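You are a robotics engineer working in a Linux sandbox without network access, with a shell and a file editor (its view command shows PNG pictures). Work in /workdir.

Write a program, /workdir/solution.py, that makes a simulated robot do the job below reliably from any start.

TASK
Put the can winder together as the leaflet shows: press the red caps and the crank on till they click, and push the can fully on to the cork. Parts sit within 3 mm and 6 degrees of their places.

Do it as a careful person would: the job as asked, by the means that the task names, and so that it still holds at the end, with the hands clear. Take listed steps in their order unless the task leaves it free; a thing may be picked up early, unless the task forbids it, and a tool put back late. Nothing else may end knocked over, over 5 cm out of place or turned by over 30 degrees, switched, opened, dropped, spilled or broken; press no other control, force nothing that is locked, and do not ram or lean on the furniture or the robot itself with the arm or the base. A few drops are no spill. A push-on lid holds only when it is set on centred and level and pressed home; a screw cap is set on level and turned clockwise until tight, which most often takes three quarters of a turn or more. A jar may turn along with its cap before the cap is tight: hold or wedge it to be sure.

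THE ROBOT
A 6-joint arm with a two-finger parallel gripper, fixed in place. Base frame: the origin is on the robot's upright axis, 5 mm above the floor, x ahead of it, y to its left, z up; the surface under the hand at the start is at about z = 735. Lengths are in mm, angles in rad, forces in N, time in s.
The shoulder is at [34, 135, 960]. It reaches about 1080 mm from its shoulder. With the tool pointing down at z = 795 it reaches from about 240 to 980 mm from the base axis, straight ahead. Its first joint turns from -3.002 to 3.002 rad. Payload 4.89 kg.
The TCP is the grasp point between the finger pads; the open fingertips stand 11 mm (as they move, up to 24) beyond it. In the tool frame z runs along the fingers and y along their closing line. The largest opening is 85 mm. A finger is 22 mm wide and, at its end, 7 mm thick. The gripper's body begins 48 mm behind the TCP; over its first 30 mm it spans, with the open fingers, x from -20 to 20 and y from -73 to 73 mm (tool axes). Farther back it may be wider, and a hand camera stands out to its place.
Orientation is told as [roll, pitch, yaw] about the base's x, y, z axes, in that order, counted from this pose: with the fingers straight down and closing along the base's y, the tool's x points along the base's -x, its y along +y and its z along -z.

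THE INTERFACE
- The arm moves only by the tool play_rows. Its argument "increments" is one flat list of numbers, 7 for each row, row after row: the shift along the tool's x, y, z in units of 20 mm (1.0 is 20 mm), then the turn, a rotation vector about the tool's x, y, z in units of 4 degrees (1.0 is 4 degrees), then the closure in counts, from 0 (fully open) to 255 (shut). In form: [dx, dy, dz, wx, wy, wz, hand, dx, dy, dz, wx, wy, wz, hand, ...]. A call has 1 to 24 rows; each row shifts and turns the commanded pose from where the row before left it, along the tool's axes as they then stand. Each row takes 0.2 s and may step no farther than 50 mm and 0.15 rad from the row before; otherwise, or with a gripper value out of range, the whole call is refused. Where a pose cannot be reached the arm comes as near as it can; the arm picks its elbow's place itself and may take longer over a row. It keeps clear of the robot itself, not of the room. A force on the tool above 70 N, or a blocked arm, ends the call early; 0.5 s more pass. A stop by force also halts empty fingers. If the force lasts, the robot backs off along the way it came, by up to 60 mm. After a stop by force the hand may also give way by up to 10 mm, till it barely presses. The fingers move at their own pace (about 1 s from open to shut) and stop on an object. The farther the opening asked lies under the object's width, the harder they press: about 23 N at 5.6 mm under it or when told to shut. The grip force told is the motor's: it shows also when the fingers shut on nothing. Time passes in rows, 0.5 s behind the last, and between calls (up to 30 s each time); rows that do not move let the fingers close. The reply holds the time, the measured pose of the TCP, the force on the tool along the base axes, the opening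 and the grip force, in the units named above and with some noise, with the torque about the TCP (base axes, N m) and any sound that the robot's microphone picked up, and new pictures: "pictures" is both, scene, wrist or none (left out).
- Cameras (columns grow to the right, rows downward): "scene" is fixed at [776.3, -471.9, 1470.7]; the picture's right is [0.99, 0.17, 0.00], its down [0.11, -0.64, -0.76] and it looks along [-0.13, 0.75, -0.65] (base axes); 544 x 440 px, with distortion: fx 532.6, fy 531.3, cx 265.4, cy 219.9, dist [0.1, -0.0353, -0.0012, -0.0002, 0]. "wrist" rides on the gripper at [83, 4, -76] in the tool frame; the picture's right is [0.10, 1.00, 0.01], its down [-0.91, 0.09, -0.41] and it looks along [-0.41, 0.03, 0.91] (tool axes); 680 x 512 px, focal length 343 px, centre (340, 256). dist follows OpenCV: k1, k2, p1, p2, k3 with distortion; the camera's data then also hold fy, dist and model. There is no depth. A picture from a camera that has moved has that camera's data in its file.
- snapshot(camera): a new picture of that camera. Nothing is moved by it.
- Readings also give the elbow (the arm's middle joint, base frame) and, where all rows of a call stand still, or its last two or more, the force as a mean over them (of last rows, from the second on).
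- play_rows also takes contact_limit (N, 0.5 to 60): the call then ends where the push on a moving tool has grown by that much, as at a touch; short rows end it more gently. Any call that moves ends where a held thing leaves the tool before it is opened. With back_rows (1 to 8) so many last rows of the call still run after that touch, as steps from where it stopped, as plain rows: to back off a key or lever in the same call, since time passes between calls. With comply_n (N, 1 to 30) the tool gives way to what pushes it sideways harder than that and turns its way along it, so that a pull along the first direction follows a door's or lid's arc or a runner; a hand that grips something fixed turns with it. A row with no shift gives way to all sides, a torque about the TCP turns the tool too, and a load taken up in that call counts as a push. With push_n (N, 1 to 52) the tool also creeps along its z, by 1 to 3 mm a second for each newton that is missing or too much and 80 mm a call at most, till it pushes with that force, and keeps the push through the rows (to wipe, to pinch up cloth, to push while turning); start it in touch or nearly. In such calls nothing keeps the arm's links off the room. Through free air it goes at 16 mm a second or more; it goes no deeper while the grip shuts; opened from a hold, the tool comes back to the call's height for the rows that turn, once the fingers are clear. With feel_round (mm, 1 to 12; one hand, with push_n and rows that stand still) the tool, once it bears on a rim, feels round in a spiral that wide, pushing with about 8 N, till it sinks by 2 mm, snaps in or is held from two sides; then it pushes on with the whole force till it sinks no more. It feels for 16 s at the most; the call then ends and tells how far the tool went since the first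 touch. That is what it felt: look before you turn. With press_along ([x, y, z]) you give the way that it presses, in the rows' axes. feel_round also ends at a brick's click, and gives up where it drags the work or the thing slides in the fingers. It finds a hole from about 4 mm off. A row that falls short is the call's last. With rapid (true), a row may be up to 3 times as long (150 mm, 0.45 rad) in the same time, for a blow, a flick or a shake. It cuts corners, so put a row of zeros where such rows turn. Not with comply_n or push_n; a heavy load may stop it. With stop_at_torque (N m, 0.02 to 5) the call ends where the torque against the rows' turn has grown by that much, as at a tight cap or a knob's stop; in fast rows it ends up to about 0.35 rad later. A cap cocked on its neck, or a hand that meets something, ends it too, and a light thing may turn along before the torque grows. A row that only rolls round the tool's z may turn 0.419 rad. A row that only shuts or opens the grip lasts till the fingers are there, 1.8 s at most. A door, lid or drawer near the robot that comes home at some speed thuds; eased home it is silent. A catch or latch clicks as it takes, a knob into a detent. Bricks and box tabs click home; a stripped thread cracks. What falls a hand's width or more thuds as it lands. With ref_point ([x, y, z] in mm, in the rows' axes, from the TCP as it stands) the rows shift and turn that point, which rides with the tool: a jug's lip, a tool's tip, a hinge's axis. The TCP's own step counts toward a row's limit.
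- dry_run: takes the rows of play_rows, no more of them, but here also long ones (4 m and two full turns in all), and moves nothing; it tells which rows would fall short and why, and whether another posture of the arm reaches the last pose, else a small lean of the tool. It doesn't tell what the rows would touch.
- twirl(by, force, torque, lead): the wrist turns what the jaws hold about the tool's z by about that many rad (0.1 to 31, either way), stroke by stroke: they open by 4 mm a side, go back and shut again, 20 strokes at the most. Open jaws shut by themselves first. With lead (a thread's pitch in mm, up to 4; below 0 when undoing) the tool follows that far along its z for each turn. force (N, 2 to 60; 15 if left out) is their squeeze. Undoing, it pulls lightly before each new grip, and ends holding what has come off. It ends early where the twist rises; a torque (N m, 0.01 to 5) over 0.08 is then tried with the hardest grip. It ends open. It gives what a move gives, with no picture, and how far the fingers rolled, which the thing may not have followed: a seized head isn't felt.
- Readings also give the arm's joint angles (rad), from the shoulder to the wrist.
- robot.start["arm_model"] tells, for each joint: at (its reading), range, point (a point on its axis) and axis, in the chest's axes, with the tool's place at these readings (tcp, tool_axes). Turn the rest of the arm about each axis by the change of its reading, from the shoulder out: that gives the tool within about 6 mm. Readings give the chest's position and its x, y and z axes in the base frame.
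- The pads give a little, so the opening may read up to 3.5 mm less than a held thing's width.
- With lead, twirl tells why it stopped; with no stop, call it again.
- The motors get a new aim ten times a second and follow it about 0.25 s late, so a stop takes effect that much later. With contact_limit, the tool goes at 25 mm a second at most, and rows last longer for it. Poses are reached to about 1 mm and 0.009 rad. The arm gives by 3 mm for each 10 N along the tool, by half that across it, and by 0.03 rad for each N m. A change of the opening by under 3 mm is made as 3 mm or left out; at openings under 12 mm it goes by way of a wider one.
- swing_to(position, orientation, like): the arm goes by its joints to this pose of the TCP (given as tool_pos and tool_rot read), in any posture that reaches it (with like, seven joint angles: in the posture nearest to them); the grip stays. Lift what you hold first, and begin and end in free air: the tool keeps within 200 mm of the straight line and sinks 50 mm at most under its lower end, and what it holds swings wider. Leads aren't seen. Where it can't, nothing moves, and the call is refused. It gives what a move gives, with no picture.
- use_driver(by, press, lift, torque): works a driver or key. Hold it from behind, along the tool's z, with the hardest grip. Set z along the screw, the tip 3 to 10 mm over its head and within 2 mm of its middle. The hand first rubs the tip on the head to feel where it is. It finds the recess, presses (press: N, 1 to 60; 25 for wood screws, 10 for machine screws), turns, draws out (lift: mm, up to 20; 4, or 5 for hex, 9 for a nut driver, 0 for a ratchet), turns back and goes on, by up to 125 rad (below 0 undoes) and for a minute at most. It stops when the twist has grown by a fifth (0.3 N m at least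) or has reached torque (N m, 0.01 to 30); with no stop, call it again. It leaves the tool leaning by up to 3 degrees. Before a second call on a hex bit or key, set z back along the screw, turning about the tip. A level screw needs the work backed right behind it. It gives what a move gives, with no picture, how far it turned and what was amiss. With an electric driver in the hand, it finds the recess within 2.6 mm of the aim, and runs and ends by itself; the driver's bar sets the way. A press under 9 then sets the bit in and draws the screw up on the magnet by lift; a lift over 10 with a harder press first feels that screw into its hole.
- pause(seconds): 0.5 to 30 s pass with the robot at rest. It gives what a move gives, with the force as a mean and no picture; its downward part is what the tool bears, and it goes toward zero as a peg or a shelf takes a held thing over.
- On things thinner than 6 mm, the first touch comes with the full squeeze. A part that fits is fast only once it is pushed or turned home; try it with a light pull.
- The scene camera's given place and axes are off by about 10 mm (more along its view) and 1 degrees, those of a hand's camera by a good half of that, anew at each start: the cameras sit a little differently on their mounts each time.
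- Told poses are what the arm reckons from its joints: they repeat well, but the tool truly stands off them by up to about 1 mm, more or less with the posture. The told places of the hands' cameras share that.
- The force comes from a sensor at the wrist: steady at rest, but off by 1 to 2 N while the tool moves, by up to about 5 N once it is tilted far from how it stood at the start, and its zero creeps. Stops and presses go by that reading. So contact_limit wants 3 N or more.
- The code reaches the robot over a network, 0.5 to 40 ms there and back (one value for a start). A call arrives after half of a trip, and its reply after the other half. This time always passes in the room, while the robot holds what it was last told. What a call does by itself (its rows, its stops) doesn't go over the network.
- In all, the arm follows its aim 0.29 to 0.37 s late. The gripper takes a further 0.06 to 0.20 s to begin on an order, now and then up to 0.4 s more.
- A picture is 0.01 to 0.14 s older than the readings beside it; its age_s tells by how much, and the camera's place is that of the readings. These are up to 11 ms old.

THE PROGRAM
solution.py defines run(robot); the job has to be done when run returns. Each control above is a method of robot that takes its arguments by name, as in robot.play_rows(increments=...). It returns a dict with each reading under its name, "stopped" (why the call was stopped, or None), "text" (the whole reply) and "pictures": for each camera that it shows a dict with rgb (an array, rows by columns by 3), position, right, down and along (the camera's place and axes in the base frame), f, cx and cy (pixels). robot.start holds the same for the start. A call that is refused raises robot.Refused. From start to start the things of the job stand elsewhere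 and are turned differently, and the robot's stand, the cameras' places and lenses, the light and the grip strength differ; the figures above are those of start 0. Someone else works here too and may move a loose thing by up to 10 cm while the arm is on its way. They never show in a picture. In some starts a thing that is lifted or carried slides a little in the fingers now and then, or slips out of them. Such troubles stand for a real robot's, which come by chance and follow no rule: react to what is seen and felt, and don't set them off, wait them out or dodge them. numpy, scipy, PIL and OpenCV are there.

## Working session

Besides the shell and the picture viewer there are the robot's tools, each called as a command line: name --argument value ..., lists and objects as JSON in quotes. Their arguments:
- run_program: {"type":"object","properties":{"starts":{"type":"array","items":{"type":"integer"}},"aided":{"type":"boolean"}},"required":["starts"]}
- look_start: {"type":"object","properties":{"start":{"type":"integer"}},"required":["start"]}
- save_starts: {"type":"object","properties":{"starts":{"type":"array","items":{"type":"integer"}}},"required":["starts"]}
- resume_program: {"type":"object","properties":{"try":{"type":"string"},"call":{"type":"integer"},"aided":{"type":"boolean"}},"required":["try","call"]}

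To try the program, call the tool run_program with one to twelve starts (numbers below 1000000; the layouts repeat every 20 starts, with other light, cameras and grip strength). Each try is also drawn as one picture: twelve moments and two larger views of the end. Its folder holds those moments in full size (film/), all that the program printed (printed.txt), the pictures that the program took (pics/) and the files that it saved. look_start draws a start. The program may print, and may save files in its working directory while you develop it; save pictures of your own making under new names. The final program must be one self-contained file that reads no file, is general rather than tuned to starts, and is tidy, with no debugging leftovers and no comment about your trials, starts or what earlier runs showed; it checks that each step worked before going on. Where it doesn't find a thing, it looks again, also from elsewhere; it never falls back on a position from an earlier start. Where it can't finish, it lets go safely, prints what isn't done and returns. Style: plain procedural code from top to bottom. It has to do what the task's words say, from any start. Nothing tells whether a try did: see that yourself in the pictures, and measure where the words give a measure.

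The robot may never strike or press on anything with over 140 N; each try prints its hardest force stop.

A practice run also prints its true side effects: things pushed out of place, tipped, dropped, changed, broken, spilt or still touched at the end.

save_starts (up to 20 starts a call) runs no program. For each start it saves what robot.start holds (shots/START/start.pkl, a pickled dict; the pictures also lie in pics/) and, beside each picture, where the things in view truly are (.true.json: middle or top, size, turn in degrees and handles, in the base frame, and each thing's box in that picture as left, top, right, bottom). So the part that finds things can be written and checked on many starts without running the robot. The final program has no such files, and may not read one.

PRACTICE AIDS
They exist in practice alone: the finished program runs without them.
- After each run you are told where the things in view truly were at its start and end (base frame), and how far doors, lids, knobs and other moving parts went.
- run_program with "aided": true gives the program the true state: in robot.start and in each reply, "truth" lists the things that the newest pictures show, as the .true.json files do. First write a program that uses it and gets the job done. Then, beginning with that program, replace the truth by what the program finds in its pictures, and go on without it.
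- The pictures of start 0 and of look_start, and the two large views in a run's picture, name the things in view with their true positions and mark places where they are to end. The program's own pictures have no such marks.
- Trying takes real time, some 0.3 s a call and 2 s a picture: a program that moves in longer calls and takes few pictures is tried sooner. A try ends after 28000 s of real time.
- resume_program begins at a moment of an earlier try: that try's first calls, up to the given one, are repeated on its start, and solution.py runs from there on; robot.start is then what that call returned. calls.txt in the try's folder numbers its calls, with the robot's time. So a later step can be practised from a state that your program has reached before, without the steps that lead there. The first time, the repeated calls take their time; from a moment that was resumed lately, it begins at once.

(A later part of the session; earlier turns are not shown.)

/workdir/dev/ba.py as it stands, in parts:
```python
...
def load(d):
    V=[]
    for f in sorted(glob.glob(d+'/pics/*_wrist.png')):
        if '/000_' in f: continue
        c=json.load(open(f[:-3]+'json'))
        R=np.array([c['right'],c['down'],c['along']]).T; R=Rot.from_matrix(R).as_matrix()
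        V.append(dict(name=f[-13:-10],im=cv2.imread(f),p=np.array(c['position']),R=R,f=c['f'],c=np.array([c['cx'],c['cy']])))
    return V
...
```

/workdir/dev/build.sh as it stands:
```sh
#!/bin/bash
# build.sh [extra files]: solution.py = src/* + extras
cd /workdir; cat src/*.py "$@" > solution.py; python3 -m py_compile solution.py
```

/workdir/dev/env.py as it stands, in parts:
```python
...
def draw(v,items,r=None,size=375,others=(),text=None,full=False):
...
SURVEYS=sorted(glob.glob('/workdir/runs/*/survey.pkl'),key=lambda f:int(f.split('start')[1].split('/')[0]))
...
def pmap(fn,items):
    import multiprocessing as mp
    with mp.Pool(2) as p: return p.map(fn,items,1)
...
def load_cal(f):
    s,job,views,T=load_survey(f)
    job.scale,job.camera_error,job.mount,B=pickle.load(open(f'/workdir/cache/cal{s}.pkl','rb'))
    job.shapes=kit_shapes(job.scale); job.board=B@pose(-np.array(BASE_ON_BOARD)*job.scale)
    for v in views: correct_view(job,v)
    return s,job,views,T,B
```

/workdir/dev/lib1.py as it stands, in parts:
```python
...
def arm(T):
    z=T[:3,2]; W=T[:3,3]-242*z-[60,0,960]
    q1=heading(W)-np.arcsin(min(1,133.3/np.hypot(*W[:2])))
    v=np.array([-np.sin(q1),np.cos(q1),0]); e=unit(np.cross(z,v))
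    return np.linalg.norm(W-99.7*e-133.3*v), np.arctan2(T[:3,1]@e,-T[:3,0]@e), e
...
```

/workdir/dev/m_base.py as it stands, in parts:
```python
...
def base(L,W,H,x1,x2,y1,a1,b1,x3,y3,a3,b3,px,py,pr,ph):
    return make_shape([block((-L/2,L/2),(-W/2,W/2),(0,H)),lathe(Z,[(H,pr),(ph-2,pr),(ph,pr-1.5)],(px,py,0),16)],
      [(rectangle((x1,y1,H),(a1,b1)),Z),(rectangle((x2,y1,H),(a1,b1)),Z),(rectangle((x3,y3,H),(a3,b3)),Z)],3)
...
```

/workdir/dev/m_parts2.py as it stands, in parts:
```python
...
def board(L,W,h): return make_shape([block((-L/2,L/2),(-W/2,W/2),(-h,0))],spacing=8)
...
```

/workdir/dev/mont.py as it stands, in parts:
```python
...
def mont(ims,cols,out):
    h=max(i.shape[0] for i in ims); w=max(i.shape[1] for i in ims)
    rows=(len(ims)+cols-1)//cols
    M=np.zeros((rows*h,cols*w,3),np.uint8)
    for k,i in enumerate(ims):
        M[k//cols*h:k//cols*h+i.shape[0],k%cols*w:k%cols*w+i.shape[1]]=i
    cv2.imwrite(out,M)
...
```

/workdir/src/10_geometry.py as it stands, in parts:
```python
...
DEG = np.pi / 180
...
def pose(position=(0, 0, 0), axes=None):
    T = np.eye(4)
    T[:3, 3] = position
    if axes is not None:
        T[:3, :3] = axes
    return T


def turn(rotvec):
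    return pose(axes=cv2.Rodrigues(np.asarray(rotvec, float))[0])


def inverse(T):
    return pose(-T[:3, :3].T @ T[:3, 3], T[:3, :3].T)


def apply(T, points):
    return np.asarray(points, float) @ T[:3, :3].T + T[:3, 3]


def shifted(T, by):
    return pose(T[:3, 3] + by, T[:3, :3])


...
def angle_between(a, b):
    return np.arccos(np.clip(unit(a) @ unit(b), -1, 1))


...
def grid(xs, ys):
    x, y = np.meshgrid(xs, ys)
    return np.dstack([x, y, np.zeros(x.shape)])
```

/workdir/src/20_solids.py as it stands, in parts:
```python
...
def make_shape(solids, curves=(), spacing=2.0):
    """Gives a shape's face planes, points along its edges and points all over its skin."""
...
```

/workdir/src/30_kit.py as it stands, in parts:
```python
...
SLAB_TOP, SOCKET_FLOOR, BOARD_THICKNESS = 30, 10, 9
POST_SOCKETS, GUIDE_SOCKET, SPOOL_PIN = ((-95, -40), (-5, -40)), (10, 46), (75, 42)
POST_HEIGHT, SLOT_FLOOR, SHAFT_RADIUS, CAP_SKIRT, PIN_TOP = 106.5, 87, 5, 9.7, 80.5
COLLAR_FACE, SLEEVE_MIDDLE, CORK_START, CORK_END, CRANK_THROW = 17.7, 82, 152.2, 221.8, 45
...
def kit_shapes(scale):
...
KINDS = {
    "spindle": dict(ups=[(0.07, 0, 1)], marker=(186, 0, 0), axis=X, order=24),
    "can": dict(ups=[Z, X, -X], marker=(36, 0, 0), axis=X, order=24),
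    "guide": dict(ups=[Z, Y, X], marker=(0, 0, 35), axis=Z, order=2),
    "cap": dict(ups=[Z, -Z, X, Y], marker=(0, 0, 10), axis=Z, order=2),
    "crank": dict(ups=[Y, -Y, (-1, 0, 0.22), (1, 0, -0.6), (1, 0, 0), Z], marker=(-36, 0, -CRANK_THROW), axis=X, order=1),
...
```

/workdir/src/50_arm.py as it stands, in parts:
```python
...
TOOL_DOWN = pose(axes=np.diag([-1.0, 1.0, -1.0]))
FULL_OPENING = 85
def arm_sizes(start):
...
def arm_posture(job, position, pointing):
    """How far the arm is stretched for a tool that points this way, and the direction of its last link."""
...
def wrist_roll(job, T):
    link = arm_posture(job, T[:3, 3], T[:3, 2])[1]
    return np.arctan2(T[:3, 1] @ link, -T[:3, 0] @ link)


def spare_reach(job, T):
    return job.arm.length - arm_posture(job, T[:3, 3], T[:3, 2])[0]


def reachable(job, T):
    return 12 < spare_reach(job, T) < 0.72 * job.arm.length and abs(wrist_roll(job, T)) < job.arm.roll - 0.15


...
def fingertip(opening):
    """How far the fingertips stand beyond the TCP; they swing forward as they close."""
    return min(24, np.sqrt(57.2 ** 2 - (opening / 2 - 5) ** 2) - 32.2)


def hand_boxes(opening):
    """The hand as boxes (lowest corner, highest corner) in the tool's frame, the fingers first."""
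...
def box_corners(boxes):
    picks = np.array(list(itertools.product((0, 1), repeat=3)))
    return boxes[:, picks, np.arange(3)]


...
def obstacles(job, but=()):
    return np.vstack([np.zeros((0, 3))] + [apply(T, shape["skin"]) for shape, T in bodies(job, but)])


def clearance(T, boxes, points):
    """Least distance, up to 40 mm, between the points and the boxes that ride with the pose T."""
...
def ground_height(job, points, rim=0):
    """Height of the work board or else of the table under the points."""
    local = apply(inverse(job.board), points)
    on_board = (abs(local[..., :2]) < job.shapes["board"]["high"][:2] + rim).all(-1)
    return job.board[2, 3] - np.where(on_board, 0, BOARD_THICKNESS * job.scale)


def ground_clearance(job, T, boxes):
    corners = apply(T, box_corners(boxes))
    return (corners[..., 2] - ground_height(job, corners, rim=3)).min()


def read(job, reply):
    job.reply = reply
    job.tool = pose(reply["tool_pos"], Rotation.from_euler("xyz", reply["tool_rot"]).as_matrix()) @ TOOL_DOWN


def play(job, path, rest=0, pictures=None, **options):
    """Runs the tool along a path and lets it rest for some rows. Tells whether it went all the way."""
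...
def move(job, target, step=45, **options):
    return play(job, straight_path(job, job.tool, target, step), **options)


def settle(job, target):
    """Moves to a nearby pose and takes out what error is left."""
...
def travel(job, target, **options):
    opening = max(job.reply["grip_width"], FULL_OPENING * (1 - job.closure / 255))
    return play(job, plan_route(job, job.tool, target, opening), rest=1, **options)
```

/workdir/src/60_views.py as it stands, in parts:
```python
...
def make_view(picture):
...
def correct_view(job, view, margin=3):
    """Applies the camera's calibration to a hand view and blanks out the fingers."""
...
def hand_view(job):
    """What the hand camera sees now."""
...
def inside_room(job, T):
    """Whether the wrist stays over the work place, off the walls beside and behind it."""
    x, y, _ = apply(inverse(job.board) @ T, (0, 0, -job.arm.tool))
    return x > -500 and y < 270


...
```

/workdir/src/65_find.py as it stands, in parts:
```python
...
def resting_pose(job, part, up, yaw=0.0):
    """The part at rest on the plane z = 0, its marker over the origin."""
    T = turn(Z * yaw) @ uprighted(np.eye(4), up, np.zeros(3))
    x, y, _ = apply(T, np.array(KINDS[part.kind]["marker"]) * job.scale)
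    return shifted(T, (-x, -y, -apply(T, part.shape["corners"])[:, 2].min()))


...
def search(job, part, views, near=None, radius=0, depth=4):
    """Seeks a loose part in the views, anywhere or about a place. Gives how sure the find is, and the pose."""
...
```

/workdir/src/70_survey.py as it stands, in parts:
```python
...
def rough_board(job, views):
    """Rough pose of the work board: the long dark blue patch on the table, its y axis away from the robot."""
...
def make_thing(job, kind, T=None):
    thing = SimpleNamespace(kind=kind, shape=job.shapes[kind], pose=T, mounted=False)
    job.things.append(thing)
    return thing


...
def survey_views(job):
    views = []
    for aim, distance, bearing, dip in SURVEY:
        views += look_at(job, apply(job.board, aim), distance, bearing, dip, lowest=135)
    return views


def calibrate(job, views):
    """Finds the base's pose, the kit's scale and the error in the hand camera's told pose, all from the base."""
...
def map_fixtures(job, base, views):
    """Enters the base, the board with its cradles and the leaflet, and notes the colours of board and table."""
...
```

View /workdir/view/a.png

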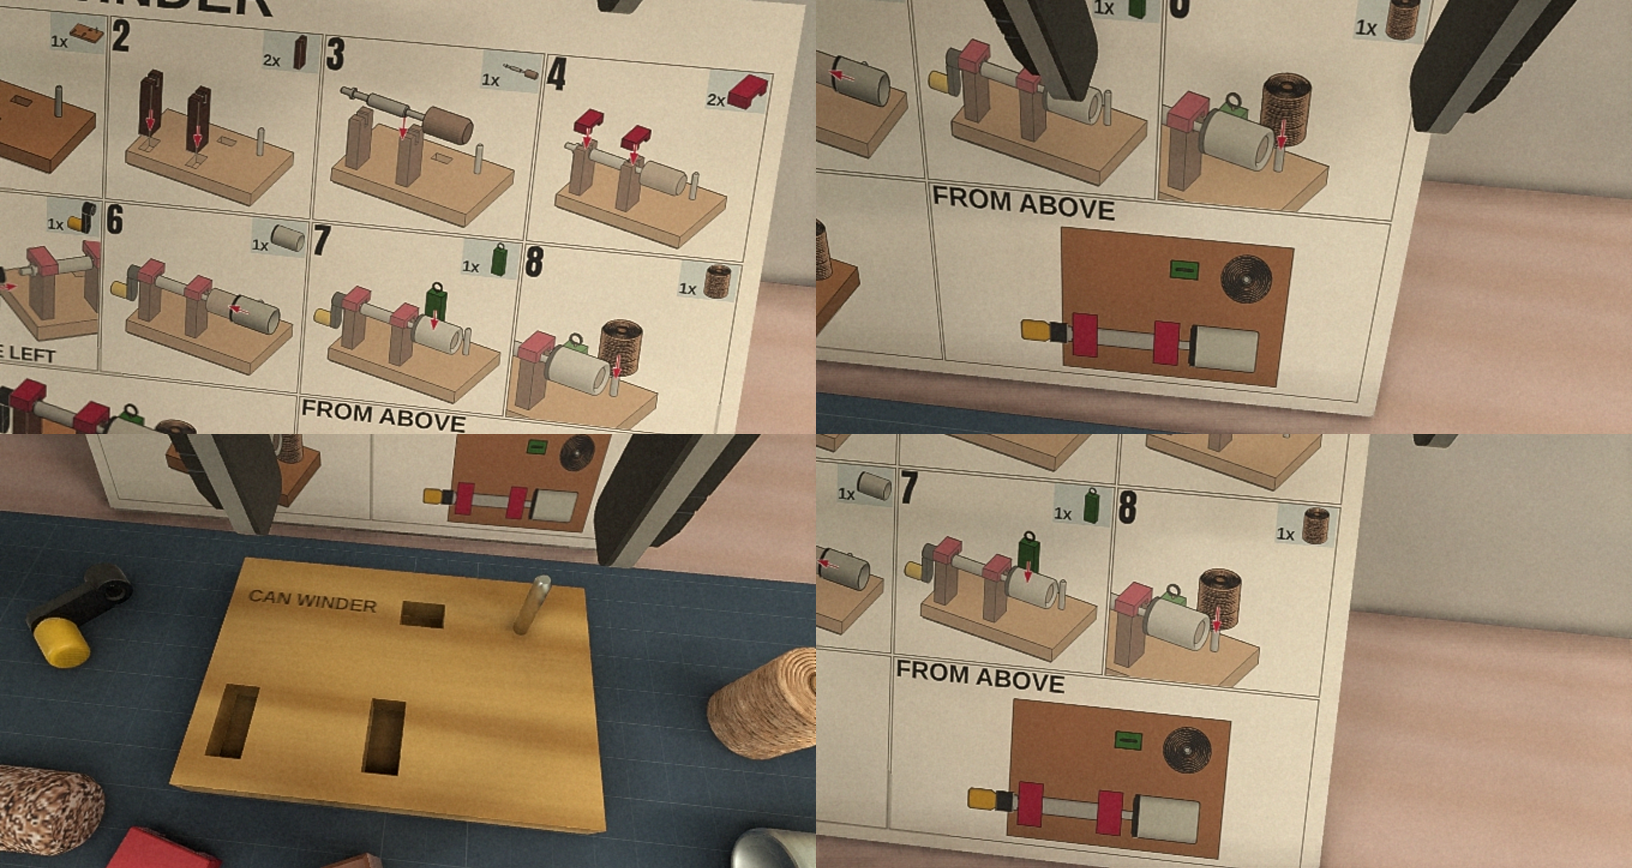

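```bash
cd /workdir && cat > dev/x_debug.py <<'EOF'


import pickle, time, os
np.set_printoptions(suppress=True,linewidth=200,precision=2)
_LOG=open('log.txt','w'); _N=[0]
def DEBUG(*a):
    print(f'[{_N[0]}]',*[round(float(x),2) if isinstance(x,(float,np.floating)) else x for x in a],file=_LOG,flush=True)
class Counted:
    def __init__(s,r): s.r=r; s.start=r.start; s.Refused=r.Refused; s.log=open('replies.txt','w')
    def __getattr__(s,n):
        f=getattr(s.r,n)
        def g(**k):
            _N[0]+=1; r=f(**k)
            print(f'[{_N[0]}]',n,{a:b for a,b in k.items() if a!='increments'},len(k.get('increments',()))//7,' | '.join(l for l in r['text'].split('\n') if not l.startswith(('joint','elbow','chest'))),file=s.log,flush=True)
            return r
        return g
def SAVE(job,name):
    d={k:v for k,v in vars(job).items() if k not in('robot','reply')}
    pickle.dump((d,_N[0]),open(f'state_{name}.pkl','wb')); DEBUG('saved',name)
def LOAD(robot,path):
    d,_N[0]=pickle.load(open(path,'rb')); job=SimpleNamespace(robot=robot,**d); read(job,robot.start); return job
EOF
cat > dev/x_exp1.py <<'EOF'


def run(robot):
    robot=Counted(robot)
    job=SimpleNamespace(robot=robot,arm=arm_sizes(robot.start),scale=0.965,shapes=kit_shapes(0.965),camera_error=np.eye(4),closure=0,things=[],held=None)
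    read(job,robot.start); DEBUG(list(robot.start), os.getcwd(), os.path.exists('/workdir/dev/env.py'))
    first=hand_view(job); job.mount=inverse(job.tool)@first['camera']
    job.board=rough_board(job,[make_view(robot.start['pictures']['scene']),correct_view(job,first,10)])
    for x in(-90,90): make_thing(job,'leaflet',job.board@pose((x,120,-9)))
    views=[correct_view(job,v,8) for v in survey_views(job)]
    B=calibrate(job,views); views=[correct_view(job,v) for v in views]
    map_fixtures(job,B,views)
    for k in ('spindle','can','guide','cap','cap','crank','spool','post','post'):
        p=make_thing(job,k); q,p.pose=search(job,p,views); DEBUG(k,q)
    SAVE(job,'surveyed')
    spot=B@pose(np.array((-50,25,SLAB_TOP))*job.scale)@turn(Z*np.pi/2)@TOOL_DOWN
    travel(job,shifted(spot,Z*35)); V=[]
    for c in (0,50,100,150,200,220,255):
        job.closure=c; play(job,[],rest=1); settle(job,shifted(spot,Z*35)); V.append(hand_view(job)); w=job.reply['grip_width']
        move(job,shifted(spot,Z*5),step=2,contact_limit=4)
        DEBUG(c,w,'tip',job.tool[2,3]-spot[2,3],'model',fingertip(w),job.reply['force'],job.reply['stopped'],list(job.reply) if c==0 else '')
        if c==255:
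            for k in range(3):
                play(job,[shifted(job.tool,-Z*2)],rest=2); DEBUG('tip',job.tool[2,3]-spot[2,3],job.reply['force'])
            play(job,[],rest=8,push_n=30); DEBUG('tip',job.tool[2,3]-spot[2,3],job.reply['force'])
            play(job,[],rest=2); DEBUG('tip',job.tool[2,3]-spot[2,3],job.reply['force'])
            for k in range(4):
                play(job,[shifted(job.tool,Z*3)],rest=2); DEBUG('tip',job.tool[2,3]-spot[2,3],job.reply['force'])
        move(job,shifted(spot,Z*35))
    pickle.dump(V,open('views.pkl','wb'))
EOF
dev/build.sh dev/x_debug.py dev/x_exp1.py
```

```text
(no output)
```

run_program --starts '[4]' --aided true

```text
start 4: the program ran to its end; ended at 120 s after 75 calls; force stops 0; side effects: none; picture: runs/008_start4/film.png
truly, at the start (base frame, mm): slotted post middle [620.0, -373.0, 796.0], turned 127.0 degrees; slotted post middle [508.0, -284.0, 796.0], turned -5.0 degrees; winder spindle middle [519.0, 130.0, 769.0], turned -177.0 degrees; edged can middle [548.0, -358.0, 769.0], turned 3.0 degrees; twine spool middle [618.0, -305.0, 774.0], turned 88.0 degrees; green twine guide middle [613.0, -425.0, 789.0], turned -139.0 degrees; red post cap middle [689.0, 197.0, 753.0], turned -95.0 degrees; red post cap middle [697.0, 279.0, 750.0], turned -41.0 degrees; crank middle [636.0, 96.0, 756.0], turned 11.0 degrees; winder base middle [626.0, -127.0, 783.0], turned -87.0 degrees; blue work board middle [616.0, -118.0, 755.0], turned -87.0 degrees; can winder leaflet middle [864.0, -120.0, 869.0], turned -87.0 degrees
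truly, at the end (base frame, mm): slotted post middle [620.0, -373.0, 796.0], turned 127.0 degrees; slotted post middle [508.0, -284.0, 796.0], turned -5.0 degrees; winder spindle middle [519.0, 130.0, 769.0], turned -177.0 degrees; edged can middle [548.0, -358.0, 769.0], turned 3.0 degrees; twine spool middle [618.0, -305.0, 774.0], turned 88.0 degrees; green twine guide middle [613.0, -425.0, 789.0], turned -139.0 degrees; crank middle [636.0, 96.0, 756.0], turned 11.0 degrees; winder base middle [626.0, -127.0, 783.0], turned -87.0 degrees; blue work board middle [616.0, -118.0, 755.0], turned -87.0 degrees; can winder leaflet middle [864.0, -120.0, 869.0], turned -87.0 degrees
```

```bash
cd /workdir && cat runs/008_start4/log.txt; tail -13 runs/008_start4/replies.txt | cut -c1-520 | sed -n '1,7p'
```

```text
[0] ['stopped', 'text', 't', 'tool_pos', 'tool_rot', 'force', 'moment', 'grip_width', 'finger_force', 'joint angles', 'elbow', 'chest position', 'chest axes', 'truth', 'pictures', 'arm_model'] /workdir/runs/008_start4 True
[9] sighting 0.97 [ 624.01 -136.71  743.31] -87.83
[9] sighting 0.92 [ 620.14 -141.29  746.02] -87.76
[9] sighting 0.96 [ 617.   -125.34  745.66] -87.82
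[9] sighting 0.98 [ 624.51 -135.35  747.97] -87.77
[9] sighting 0.91 [ 623.17 -135.61  744.7 ] -87.82
[9] sighting 0.97 [ 634.46 -131.17  745.32] -87.81
[9] sighting 0.96 [ 626.63 -132.24  743.35] -87.83
[9] calibrate 7 0.95 [-0.02  6.97 -0.8   7.8 ] [-0.38  0.38 -0.41]
[9] leaflet 0.9 [15.1  -1.35  4.37]
[9] search spindle [0.76]
[9] spindle 0.76
[9] search can [0.68]
[9] can 0.73
[9] search guide [0.64 0.64 0.44]
[9] guide 0.64
[9] search cap [0.86 0.86 0.86]
[9] cap 0.86
[9] search cap [0.81 0.57 0.81]
[9] cap 0.81
[9] search crank [0.77 0.77 0.77]
[9] crank 0.77
[9] search spool [0.88]
[9] spool 0.89
[9] search post [0.8 0.8 0.8]
[9] post 0.8
[9] search post [0.85 0.85 0.54]
[9] post 0.85
[9] saved surveyed
[17] 0 85.1 tip 11.18 model 10.95 [-0.5, -1.3, -0.4] stopped in row 15: the force on the tool changed by as much as was asked; the commanded pose now lies on the row's line, as far along as the tool got ['stopped', 'text', 't', 'tool_pos', 'tool_rot', 'force', 'moment', 'grip_width', 'finger_force', 'joint angles', 'elbow', "joints allow a turn about the tool's z of", 'chest position', 'chest axes', 'stopped in row 15', 'truth', 'pictures']
[25] 50 68.5 tip 17.08 model 16.96 [0.2, -0.1, 0.8] stopped in row 12: the force on the tool changed by as much as was asked; the commanded pose now lies on the row's line, as far along as the tool got 
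[33] 100 52.5 tip 20.78 model 20.91 [-0.3, 0.1, 0.2] stopped in row 11: the force on the tool changed by as much as was asked; the commanded pose now lies on the row's line, as far along as the tool got 
[41] 150 35.2 tip 23.38 model 23.59 [-0.5, -0.4, -0.3] stopped in row 9: the force on the tool changed by as much as was asked; the commanded pose now lies on the row's line, as far along as the tool got 
[49] 200 18.4 tip 24.58 model 24 [-0.6, -0.1, -0.1] stopped in row 8: the force on the tool changed by as much as was asked; the commanded pose now lies on the row's line, as far along as the tool got 
[57] 220 11.2 tip 24.48 model 24 [0.2, -0.5, 0.0] stopped in row 8: the force on the tool changed by as much as was asked; the commanded pose now lies on the row's line, as far along as the tool got 
[65] 255 0.0 tip 24.18 model 24 [-0.9, 0.3, 0.0] stopped in row 8: the force on the tool changed by as much as was asked; the commanded pose now lies on the row's line, as far along as the tool got 
[66] tip 24.18 [-1.6, 0.6, 4.6]
[67] tip 24.18 [-2.5, 1.0, 9.3]
[68] tip 24.18 [-3.8, 1.5, 13.8]
[69] tip 24.18 [-7.1, 2.8, 31.0]
[70] tip 24.18 [-7.2, 2.1, 31.2]
[71] tip 24.18 [-4.7, 1.3, 20.7]
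[72] tip 24.18 [-5.2, 1.0, 16.6]
[73] tip 24.18 [-2.9, 0.5, 9.4]
[74] tip 24.18 [-0.9, -0.2, 2.1]
[63] play_rows {} 2 t: 104.3 | tool_pos: [646.8, -78.4, 808.0] | tool_rot: [-0.007, 0.0, 0.047] | force: [-0.3, 0.6, -0.5] | moment: [-0.08, -0.05, -0.01] | grip_width: 0.0 | finger_force: 39.9
[64] play_rows {'pictures': 'wrist'} 1 t: 105.1 | tool_pos: [646.8, -78.4, 808.0] | tool_rot: [-0.007, 0.0, 0.047] | force: [-0.5, 0.5, -0.4] | mean force: [-0.42, 0.34, -0.45] | moment: [-0.06, -0.07, -0.02] | grip_width: 0.0 | finger_force: 39.4
[65] play_rows {'contact_limit': 4} 15 t: 107.3 | tool_pos: [646.8, -78.3, 797.3] | tool_rot: [-0.005, 0.0, 0.047] | force: [-0.9, 0.3, 0.0] | moment: [-0.02, -0.13, -0.01] | grip_width: 0.0 | finger_force: 40.0 | stopped in row 8: the force on the tool changed by as much as was asked; the commanded pose now lies on the row's line, as far along as the tool got
[66] play_rows {} 3 t: 108.6 | tool_pos: [646.8, -78.3, 797.3] | tool_rot: [-0.005, 0.0, 0.047] | force: [-1.6, 0.6, 4.6] | mean force: [-1.53, 0.64, 4.51] | moment: [0.0, -0.01, 0.01] | grip_width: 0.0 | finger_force: 39.7
[67] play_rows {} 3 t: 109.9 | tool_pos: [646.8, -78.3, 797.3] | tool_rot: [-0.005, 0.0, 0.047] | force: [-2.5, 1.0, 9.3] | mean force: [-2.64, 0.99, 9.2] | moment: [0.01, 0.07, 0.0] | grip_width: 0.0 | finger_force: 39.1
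[68] play_rows {} 3 t: 111.2 | tool_pos: [646.8, -78.4, 797.3] | tool_rot: [-0.005, 0.0, 0.047] | force: [-3.8, 1.5, 13.8] | mean force: [-3.9, 1.36, 14.06] | moment: [0.02, 0.11, -0.02] | grip_width: 0.0 | finger_force: 39.2
[69] play_rows {'push_n': 30} 8 t: 113.4 | tool_pos: [646.9, -78.4, 797.3] | tool_rot: [-0.003, 0.0, 0.047] | force: [-7.1, 2.8, 31.0] | mean force: [-7.33, 2.43, 28.49] | moment: [0.14, 0.45, 0.0] | grip_width: 0.0 | finger_force: 39.5
```

```bash
cd /workdir/dev && cat > t.py <<'EOF'
from env import *
V=pickle.load(open('/workdir/runs/008_start4/views.pkl','rb'))
ims=[]
for v in V[1:2]+V[2:3]+V[4:5]+V[6:]:
    sh=make_shape([c for c in box_corners(hand_boxes(v['opening'])[:8])],spacing=1.5)
    v['clear'][:]=True
    ims.append(draw(v,[(sh,v['tool'])],size=850,full=True)[:290])
mont(ims,2,'../view/a.png')
EOF
python3 t.py
```

```text
(no output)
```

View /workdir/view/a.png

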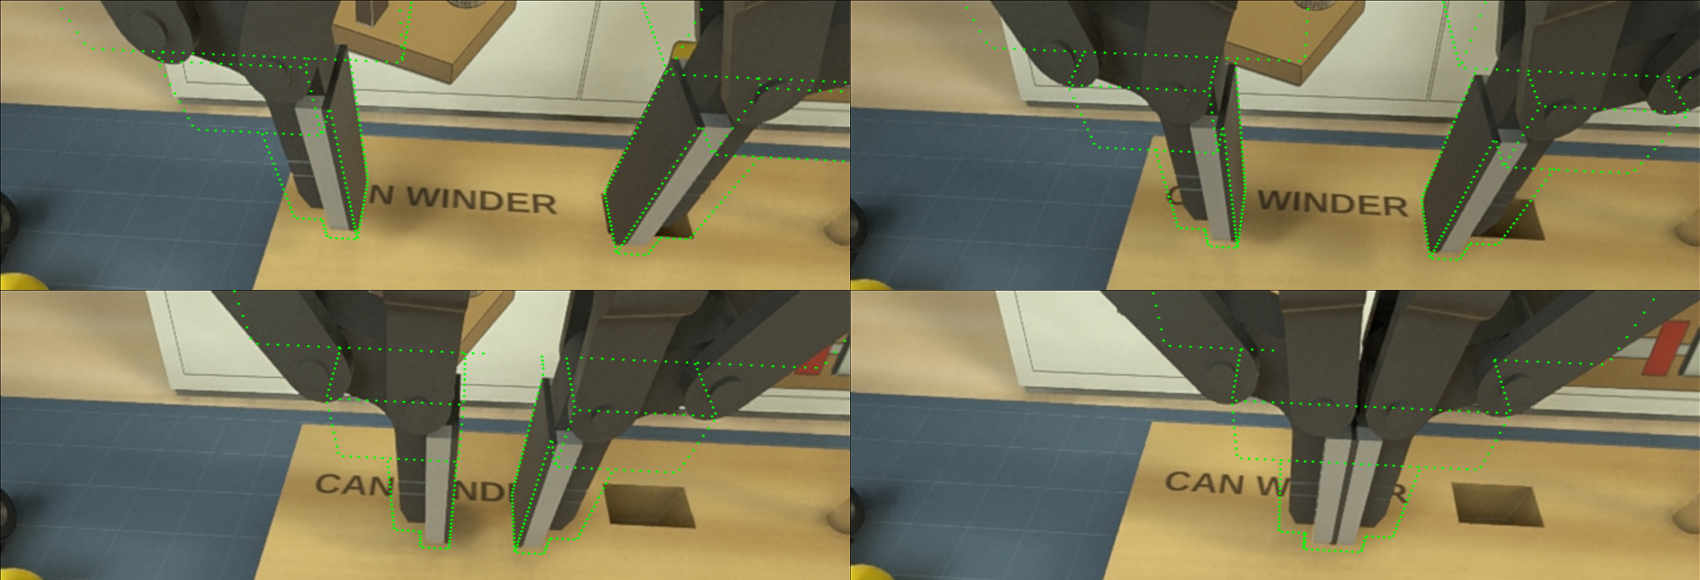

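```bash
cd /workdir && sed -i 's/return min(24, np.sqrt(57.2/return min(24.5, np.sqrt(57.2/' src/50_arm.py && cat > src/80_grips.py <<'EOF'


# ---------------------------------------------------------------- planning grips

# For each kind of part, the ways to hold it: the point between the pads, the closing line, the width there,
# how far the fingertips should reach beyond the point, and a demerit.
GRIPS = {
    "post": [((0, 0, 88), Y, 44, 12, 0), ((0, 0, 86), X, 20, 12, 0.3),
             ((0, 0, 60), Y, 44, 10, 1), ((0, 0, 60), X, 20, 10, 1.3)],
    "spindle": [((96, 0, 0), Y, 19.8, 10, 0)],
    "cap": [((0, 0, 8.3), Y, 50.8, 6, 0), ((0, 0, 10), X, 26.8, 7.5, 1.5)],
    "crank": [((-17, 0, -22.4), Z, 68.8, 9, 0), ((-30.6, 0, -CRANK_THROW), X, 41.2, 9, 1.5),
              ((-15, 0, -8), Y, 24, 10, 1.5), ((-25, 0, -CRANK_THROW), Y, 24.2, 9, 3)],
    "can": [((40, 0, 0), Y, 50, 12, 0)],
    "guide": [((0, 0, 56), Y, 17.8, 10, 0), ((0, 0, 56), X, 28, 10, 0)],
    "spool": [((0, 0, 40), Y, 52, 12, 0)],
}
STEEPEST = 62 * DEG
APPROACH, HOVER = 45, 7


def grips(job, part):
    """All grips on the part, each with the tool's pose in the part's frame."""
    found = []
    for point, closing, width, depth, demerit in GRIPS[part.kind]:
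        width *= job.scale
        for y, angle, short in itertools.product((closing, -closing), np.arange(0, 360, 7.5), (0, 0.4, 0.75, 1, 1.15)):
            T = pose(np.array(point) * job.scale, np.c_[np.cross(y, np.roll(y, 1)), y, np.roll(y, 1)])
            T = T @ turn(Y * angle * DEG) @ pose(Z * (depth * (1 - short) - fingertip(width)))
            lever = np.linalg.norm(np.cross(np.array(point) * job.scale - part.shape["middle"], part.pose[2, :3]))
            found.append(SimpleNamespace(tool=T, width=width, demerit=demerit + 2 * short + lever / 20))
    return found


def equals(part, T, order=None):
    """The poses that the part's symmetry makes the same as T."""
    kind = KINDS[part.kind]
    order = order or kind["order"]
    return [T @ turn(kind["axis"] * 2 * np.pi * k / order) for k in range(order)]


def wrist_is_clear(job, T, points):
    """Whether the arm's last link keeps off the table and the things on it."""
    link = arm_posture(job, T[:3, 3], T[:3, 2])[1]
    joint = apply(T, -Z * job.arm.tool) - job.arm.wrist * link
    return joint[2] > job.board[2, 3] + 85 and np.linalg.norm(points - joint, axis=1).min() > 85


def tightness(job, T, width, sweep, points):
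    """How cramped the hand is at the pose T, round a thing this wide, and when shifted from there by each of sweep.

    Gives a demerit, infinite where the hand doesn't fit, and the opening to come or go with."""
    if not (ground_clearance(job, T, hand_boxes(width)[:4]) > 1 and ground_clearance(job, T, hand_boxes(width)[4:]) > 5
            and reachable(job, T) and inside_room(job, T) and wrist_is_clear(job, T, points)):
        return np.inf, None
    options = []
    for margin, demerit in ((9, 0), (4, 1)):
        opening = min(FULL_OPENING, width + 2 * margin)
        boxes = np.vstack([hand_boxes(opening), hand_boxes(width)[:2]])
        room = min(clearance(shifted(T, by), boxes, points) for by in [np.zeros(3), *sweep])
        options.append((demerit + (max(0, 10 - room) / 3.5) ** 2 if room > 1.5 else np.inf, opening))
        if room > 10:
            break
    return min(options)


def best_hand(job, grip, poses, sweep, points):
    """The best of the part's poses for the hand to be at with this grip: demerit, that pose and the opening."""
    tools = np.array(poses) @ grip.tool
    tilts = np.arccos(np.clip(-tools[:, 2, 2], -1, 1))
    best = np.inf, None, None
    for k in np.argsort(tilts):
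        demerit = (tilts[k] / (25 * DEG)) ** 2
        if tilts[k] > STEEPEST or demerit >= best[0]:
            break
        cramp, opening = tightness(job, tools[k], grip.width, [-tools[k, :3, 2] * APPROACH, *sweep], points)
        demerit += cramp + 0.1 * wrist_roll(job, tools[k]) ** 2 + max(0, 25 - spare_reach(job, tools[k])) / 10
        if demerit < best[0]:
            best = demerit, poses[k], opening
    return best


def plan_transfer(job, part, starts, goals, sweep=()):
    """The best grip that takes the part from one of the starts to one of the goals, or None."""
    points = obstacles(job, but=[part, job.work_board])
    ups = [np.array(poses)[:, 2, :3] for poses in (starts, goals)]
    ranked = []
    for grip in grips(job, part):
        tilts = np.array([np.arccos(min(1, (-up @ grip.tool[:3, 2]).max())) for up in ups])
        if tilts.max() <= STEEPEST:
            ranked.append((grip.demerit + ((tilts / (25 * DEG)) ** 2).sum(), grip))
    plan, least = None, np.inf
    for bound, grip in sorted(ranked, key=lambda entry: entry[0]):
        if bound >= least:
            break
        taking, start, opening = best_hand(job, grip, starts, [Z * 30], points)
        if taking >= least or clearance(grip.tool, hand_boxes(grip.width)[8:], part.shape["skin"]) < 4:
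            continue
        putting, goal, release = best_hand(job, grip, goals, sweep, points)
        if grip.demerit + taking + putting < least:
            least = grip.demerit + taking + putting
            plan = SimpleNamespace(grip=grip, start=start, goal=goal, opening=opening, release=release, demerit=least)
    return plan


def free_spot(job, part):
    """A roomy, level spot near the base at which to set a part down."""
    cells = apply(job.board, grid(np.arange(-330, 331, 30), np.r_[-220, -75:76:25])).reshape(-1, 3)
    cells[:, 2] = ground_height(job, cells)
    points = obstacles(job, but=[part, job.work_board])[::3, :2]

    def merit(cell):
        room = np.linalg.norm(points - cell[:2], axis=1).min()
        reach = spare_reach(job, shifted(TOOL_DOWN, cell))
        return min(room, 130) - 0.05 * np.linalg.norm(cell - job.base.pose[:3, 3]) - max(0, abs(reach - 270) - 150)

    return max(cells, key=merit)


def plan_stopover(job, part, goals, sweep):
    """A transfer that leaves the part where another grip can take it on to one of the goals, or None."""
    spot = free_spot(job, part)
    for up in KINDS[part.kind]["ups"]:
        rests = [shifted(resting_pose(job, part, up, yaw * DEG), spot) for yaw in range(0, 360, 30)]
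        onward = plan_transfer(job, part, rests, goals, sweep)
        if onward:
            starts = equals(part, part.pose)
            plan = plan_transfer(job, part, starts, equals(part, onward.start)) or plan_transfer(job, part, starts, rests)
            if plan:
                return plan
    return None
EOF
cat > src/85_steps.py <<'EOF'


# ---------------------------------------------------------------- the leaflet's steps

AXIS_Y, AXIS_HEIGHT, SPINDLE_TIP = POST_SOCKETS[0][1], SOCKET_FLOOR + SLOT_FLOOR + SHAFT_RADIUS, -132
CAP_HEIGHT = SOCKET_FLOOR + POST_HEIGHT - CAP_SKIRT

# Name, kind of part, its seat in the base's frame, the way that it goes on, and over how long a stretch.
STEPS = [SimpleNamespace(name=name, kind=kind, seat=np.array(seat, float), way=way, stretch=stretch)
         for name, kind, seat, way, stretch in (
    ("post at the can's end", "post", (*POST_SOCKETS[1], SOCKET_FLOOR), -Z, SLAB_TOP - SOCKET_FLOOR),
    ("post at the crank's end", "post", (*POST_SOCKETS[0], SOCKET_FLOOR), -Z, SLAB_TOP - SOCKET_FLOOR),
    ("spindle", "spindle", (SPINDLE_TIP, AXIS_Y, AXIS_HEIGHT), -Z, POST_HEIGHT - SLOT_FLOOR),
    ("cap at the crank's end", "cap", (*POST_SOCKETS[0], CAP_HEIGHT), -Z, CAP_SKIRT),
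    ("cap at the can's end", "cap", (*POST_SOCKETS[1], CAP_HEIGHT), -Z, CAP_SKIRT),
    ("crank", "crank", (SPINDLE_TIP + COLLAR_FACE, AXIS_Y, AXIS_HEIGHT), X, COLLAR_FACE),
    ("can", "can", (SPINDLE_TIP + CORK_START, AXIS_Y, AXIS_HEIGHT), -X, CORK_END - CORK_START),
    ("twine guide", "guide", (*GUIDE_SOCKET, SOCKET_FLOOR), -Z, SLAB_TOP - SOCKET_FLOOR),
    ("spool", "spool", (*SPOOL_PIN, SLAB_TOP), -Z, PIN_TOP - SLAB_TOP))]


def seat_of(job, step):
    return job.base.pose @ pose(step.seat * job.scale)


def way_of(job, step):
    return job.base.pose[:3, :3] @ step.way
EOF
cat > dev/t_plan.py <<'EOF'
from env import *
def load_things(f):
    s,job,views,T,B=load_cal(f)
    job.things=[]
    for k,P in pickle.load(open(f'/workdir/cache/things{s}.pkl','rb')):
        t=make_thing(job,k,P)
        if k=='base': job.base=t
        if k=='board': job.work_board=t; job.board=P
    return s,job
def one(f):
    s,job=load_things(f); t0=time.time(); out=[]
    for step in STEPS:
        parts=[t for t in job.things if t.kind==step.kind and not t.mounted]
        P=[]
        for p in parts:
            if p.pose is None: continue
            goals=equals(p,seat_of(job,step),24 if p.kind=='crank' else None); sweep=[-way_of(job,step)*(step.stretch+HOVER)]
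            pl=plan_transfer(job,p,equals(p,p.pose),goals,sweep); tag=''
            if not pl: pl=plan_stopover(job,p,goals,sweep); tag='STOP'
            P.append((pl.demerit if pl else 99,p,pl,tag))
        _,p,pl,tag=min(P,key=lambda x:x[0])
        if pl:
            tl=lambda T:angle_between(-(T@pl.grip.tool)[:3,2],Z)/DEG
            out.append(f'{p.kind[:3]}{tag} {pl.demerit:.0f} w{pl.grip.width:.0f}'+(f' {tl(pl.start):.0f}/{tl(pl.goal):.0f}' if tl(pl.start)+tl(pl.goal)>5 else ''))
        else: out.append(f'{p.kind} NONE')
        p.pose=seat_of(job,step); p.mounted=True
    return f'{s} '+'|'.join(out)+f' {time.time()-t0:.0f}s'
if __name__=='__main__':
    S=[f for f in SURVEYS if len(sys.argv)==1 or f.split('start')[1].split('/')[0] in sys.argv[1:]]
    print('\n'.join(pmap(one,S)))
EOF
cd dev && python3 t_plan.py
```

```text
0 pos 0 w41|pos 0 w41 8/8|spi 1 w18|cap 4 w47 8/8|cap 5 w47 15/15|cra 3 w64|can 5 w46 8/8|gui 0 w26|spo 0 w48 7/8 14s
1 pos 0 w19|pos 10 w41 38/53|spi 1 w19|cap 4 w48|cap 4 w48|cra 2 w65 7/8|can 5 w47 8/8|gui 0 w26|spo 0 w49 13s
2 pos 0 w44|pos 0 w44|spi 1 w20|cap 4 w50|cap 4 w50 11/8|cra 2 w68|can 5 w49|gui 0 w28|spo 0 w51 13s
3 pos 0 w42|pos 12 w42 37/53|spi 1 w19|cap 4 w49|cap 4 w49|cra 2 w66 7/8|can 4 w48|gui 0 w27|spo 0 w50 12s
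4 pos 0 w42|pos 0 w42|spi 1 w19|cap 4 w48|cap 5 w48 11/0|cra 2 w65|can 5 w47 0/15|gui 0 w27|spo 0 w49 13s
5 pos 0 w44|pos 9 w20 38/53|spi 1 w20|cap 4 w50|cap 7 w50 15/15|cra 2 w68 8/8|can 4 w50 8/8|gui 0 w28|spo 0 w52 13s
6 pos 1 w20 8/8|pos 1 w44 15/15|spi 1 w20|cap 4 w51 5/0|cap 11 w51 30/30|cra 1 w69 8/8|can 4 w50|gui 0 w28|spo 0 w52 12s
7 pos 1 w41 15/15|pos 2 w19 23/23|spi 1 w18|cap 4 w47|cap 5 w47 11/8|cra 2 w64 8/8|can 9 w46 31/8|gui 0 w26|spo 0 w48 13s
8 pos 0 w19|pos 10 w42 45/45|spi 1 w19|cap 4 w49|cap 5 w49|cra 2 w66 7/8|can 5 w48|gui 0 w27|spo 0 w50 9s
9 pos 0 w41|pos 0 w19|spi 1 w18|cap 4 w47|cap 5 w47 5/0|cra 3 w64|can 5 w47|gui 0 w26|spo 0 w48 7/8 13s
10 pos 0 w43|pos 1 w20 8/8|spi 1 w19|cap 4 w50|cap 6 w50 11/0|cra 2 w67|can 5 w49 8/8|gui 0 w27|spo 0 w51 9s
11 pos 0 w43|pos 10 w43 38/53|spi 1 w19|cap 4 w50|cap 4 w50|cra 2 w67 8/8|can 4 w49 0/15|gui 0 w27|spo 0 w51 10s
12 pos 0 w19|pos 1 w41 15/15|spi 1 w19|cap 4 w48|capSTOP 7 w48 13/53|cra 2 w65|can 5 w47|gui 0 w26|spo 0 w49 17s
13 pos 0 w44|pos 10 w44 38/53|spi 1 w20|cap 4 w51|cap 10 w51 15/15|cra 2 w69 8/8|can 4 w50 8/17|gui 0 w28|spo 0 w52 11s
14 pos 0 w44|pos 0 w44|spi 2 w20 15/0|cap 4 w50|cap 4 w50|cra 2 w68|can 4 w50|gui 0 w28|spo 0 w52 12s
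15 pos 0 w41|pos 0 w41|spi 1 w19|cap 4 w48 9/8|cap 6 w48 7/8|cra 3 w64 7/8|can 6 w47 8/8|gui 0 w26|spo 0 w49 14s
16 pos 0 w41|pos 2 w19 23/23|spi 1 w18|cap 4 w47|cap 4 w47 9/8|crank NONE|can 5 w47|gui 0 w26|spo 0 w49 8/8 27s
17 pos 0 w43|pos 0 w19|spi 1 w19|cap 4 w49|cap 4 w49|cra 2 w67 8/8|can 5 w49|gui 0 w27|spo 0 w50 11s
18 posSTOP 9 w42 8/15|pos 10 w42 45/45|spi 1 w19|cap 4 w48|cap 4 w48|cra 2 w65 8/8|can 5 w47 7/8|gui 0 w27|spo 0 w49 14s
19 pos 0 w43|pos 0 w43|spi 1 w19|cap 4 w50|cap 4 w50|cra 2 w68 8/8|can 4 w49|gui 0 w28|spo 0 w51 10s
23 pos 0 w43|posSTOP 5 w43 28/23|spi 1 w19|cap 4 w49|cap 4 w49|cra 2 w66 8/8|can 5 w48|gui 0 w27|spo 0 w50 14s
27 pos 1 w41 15/15|pos 2 w19 23/23|spi 1 w18|cap 4 w47|cap 5 w47 11/8|cra 2 w64|can 9 w46 31/8|gui 0 w26|spo 0 w48 15s
32 pos 0 w19|pos 1 w41 15/15|spi 1 w19|cap 4 w48|capSTOP 7 w48 17/53|cra 2 w65|can 5 w47|gui 0 w26|spo 0 w49 18s
38 pos 10 w42 37/53|post NONE|spi 1 w19|cap 4 w48|cap 4 w48|cra 2 w65|can 5 w47 0/15|gui 0 w27|spo 0 w49 16s
```

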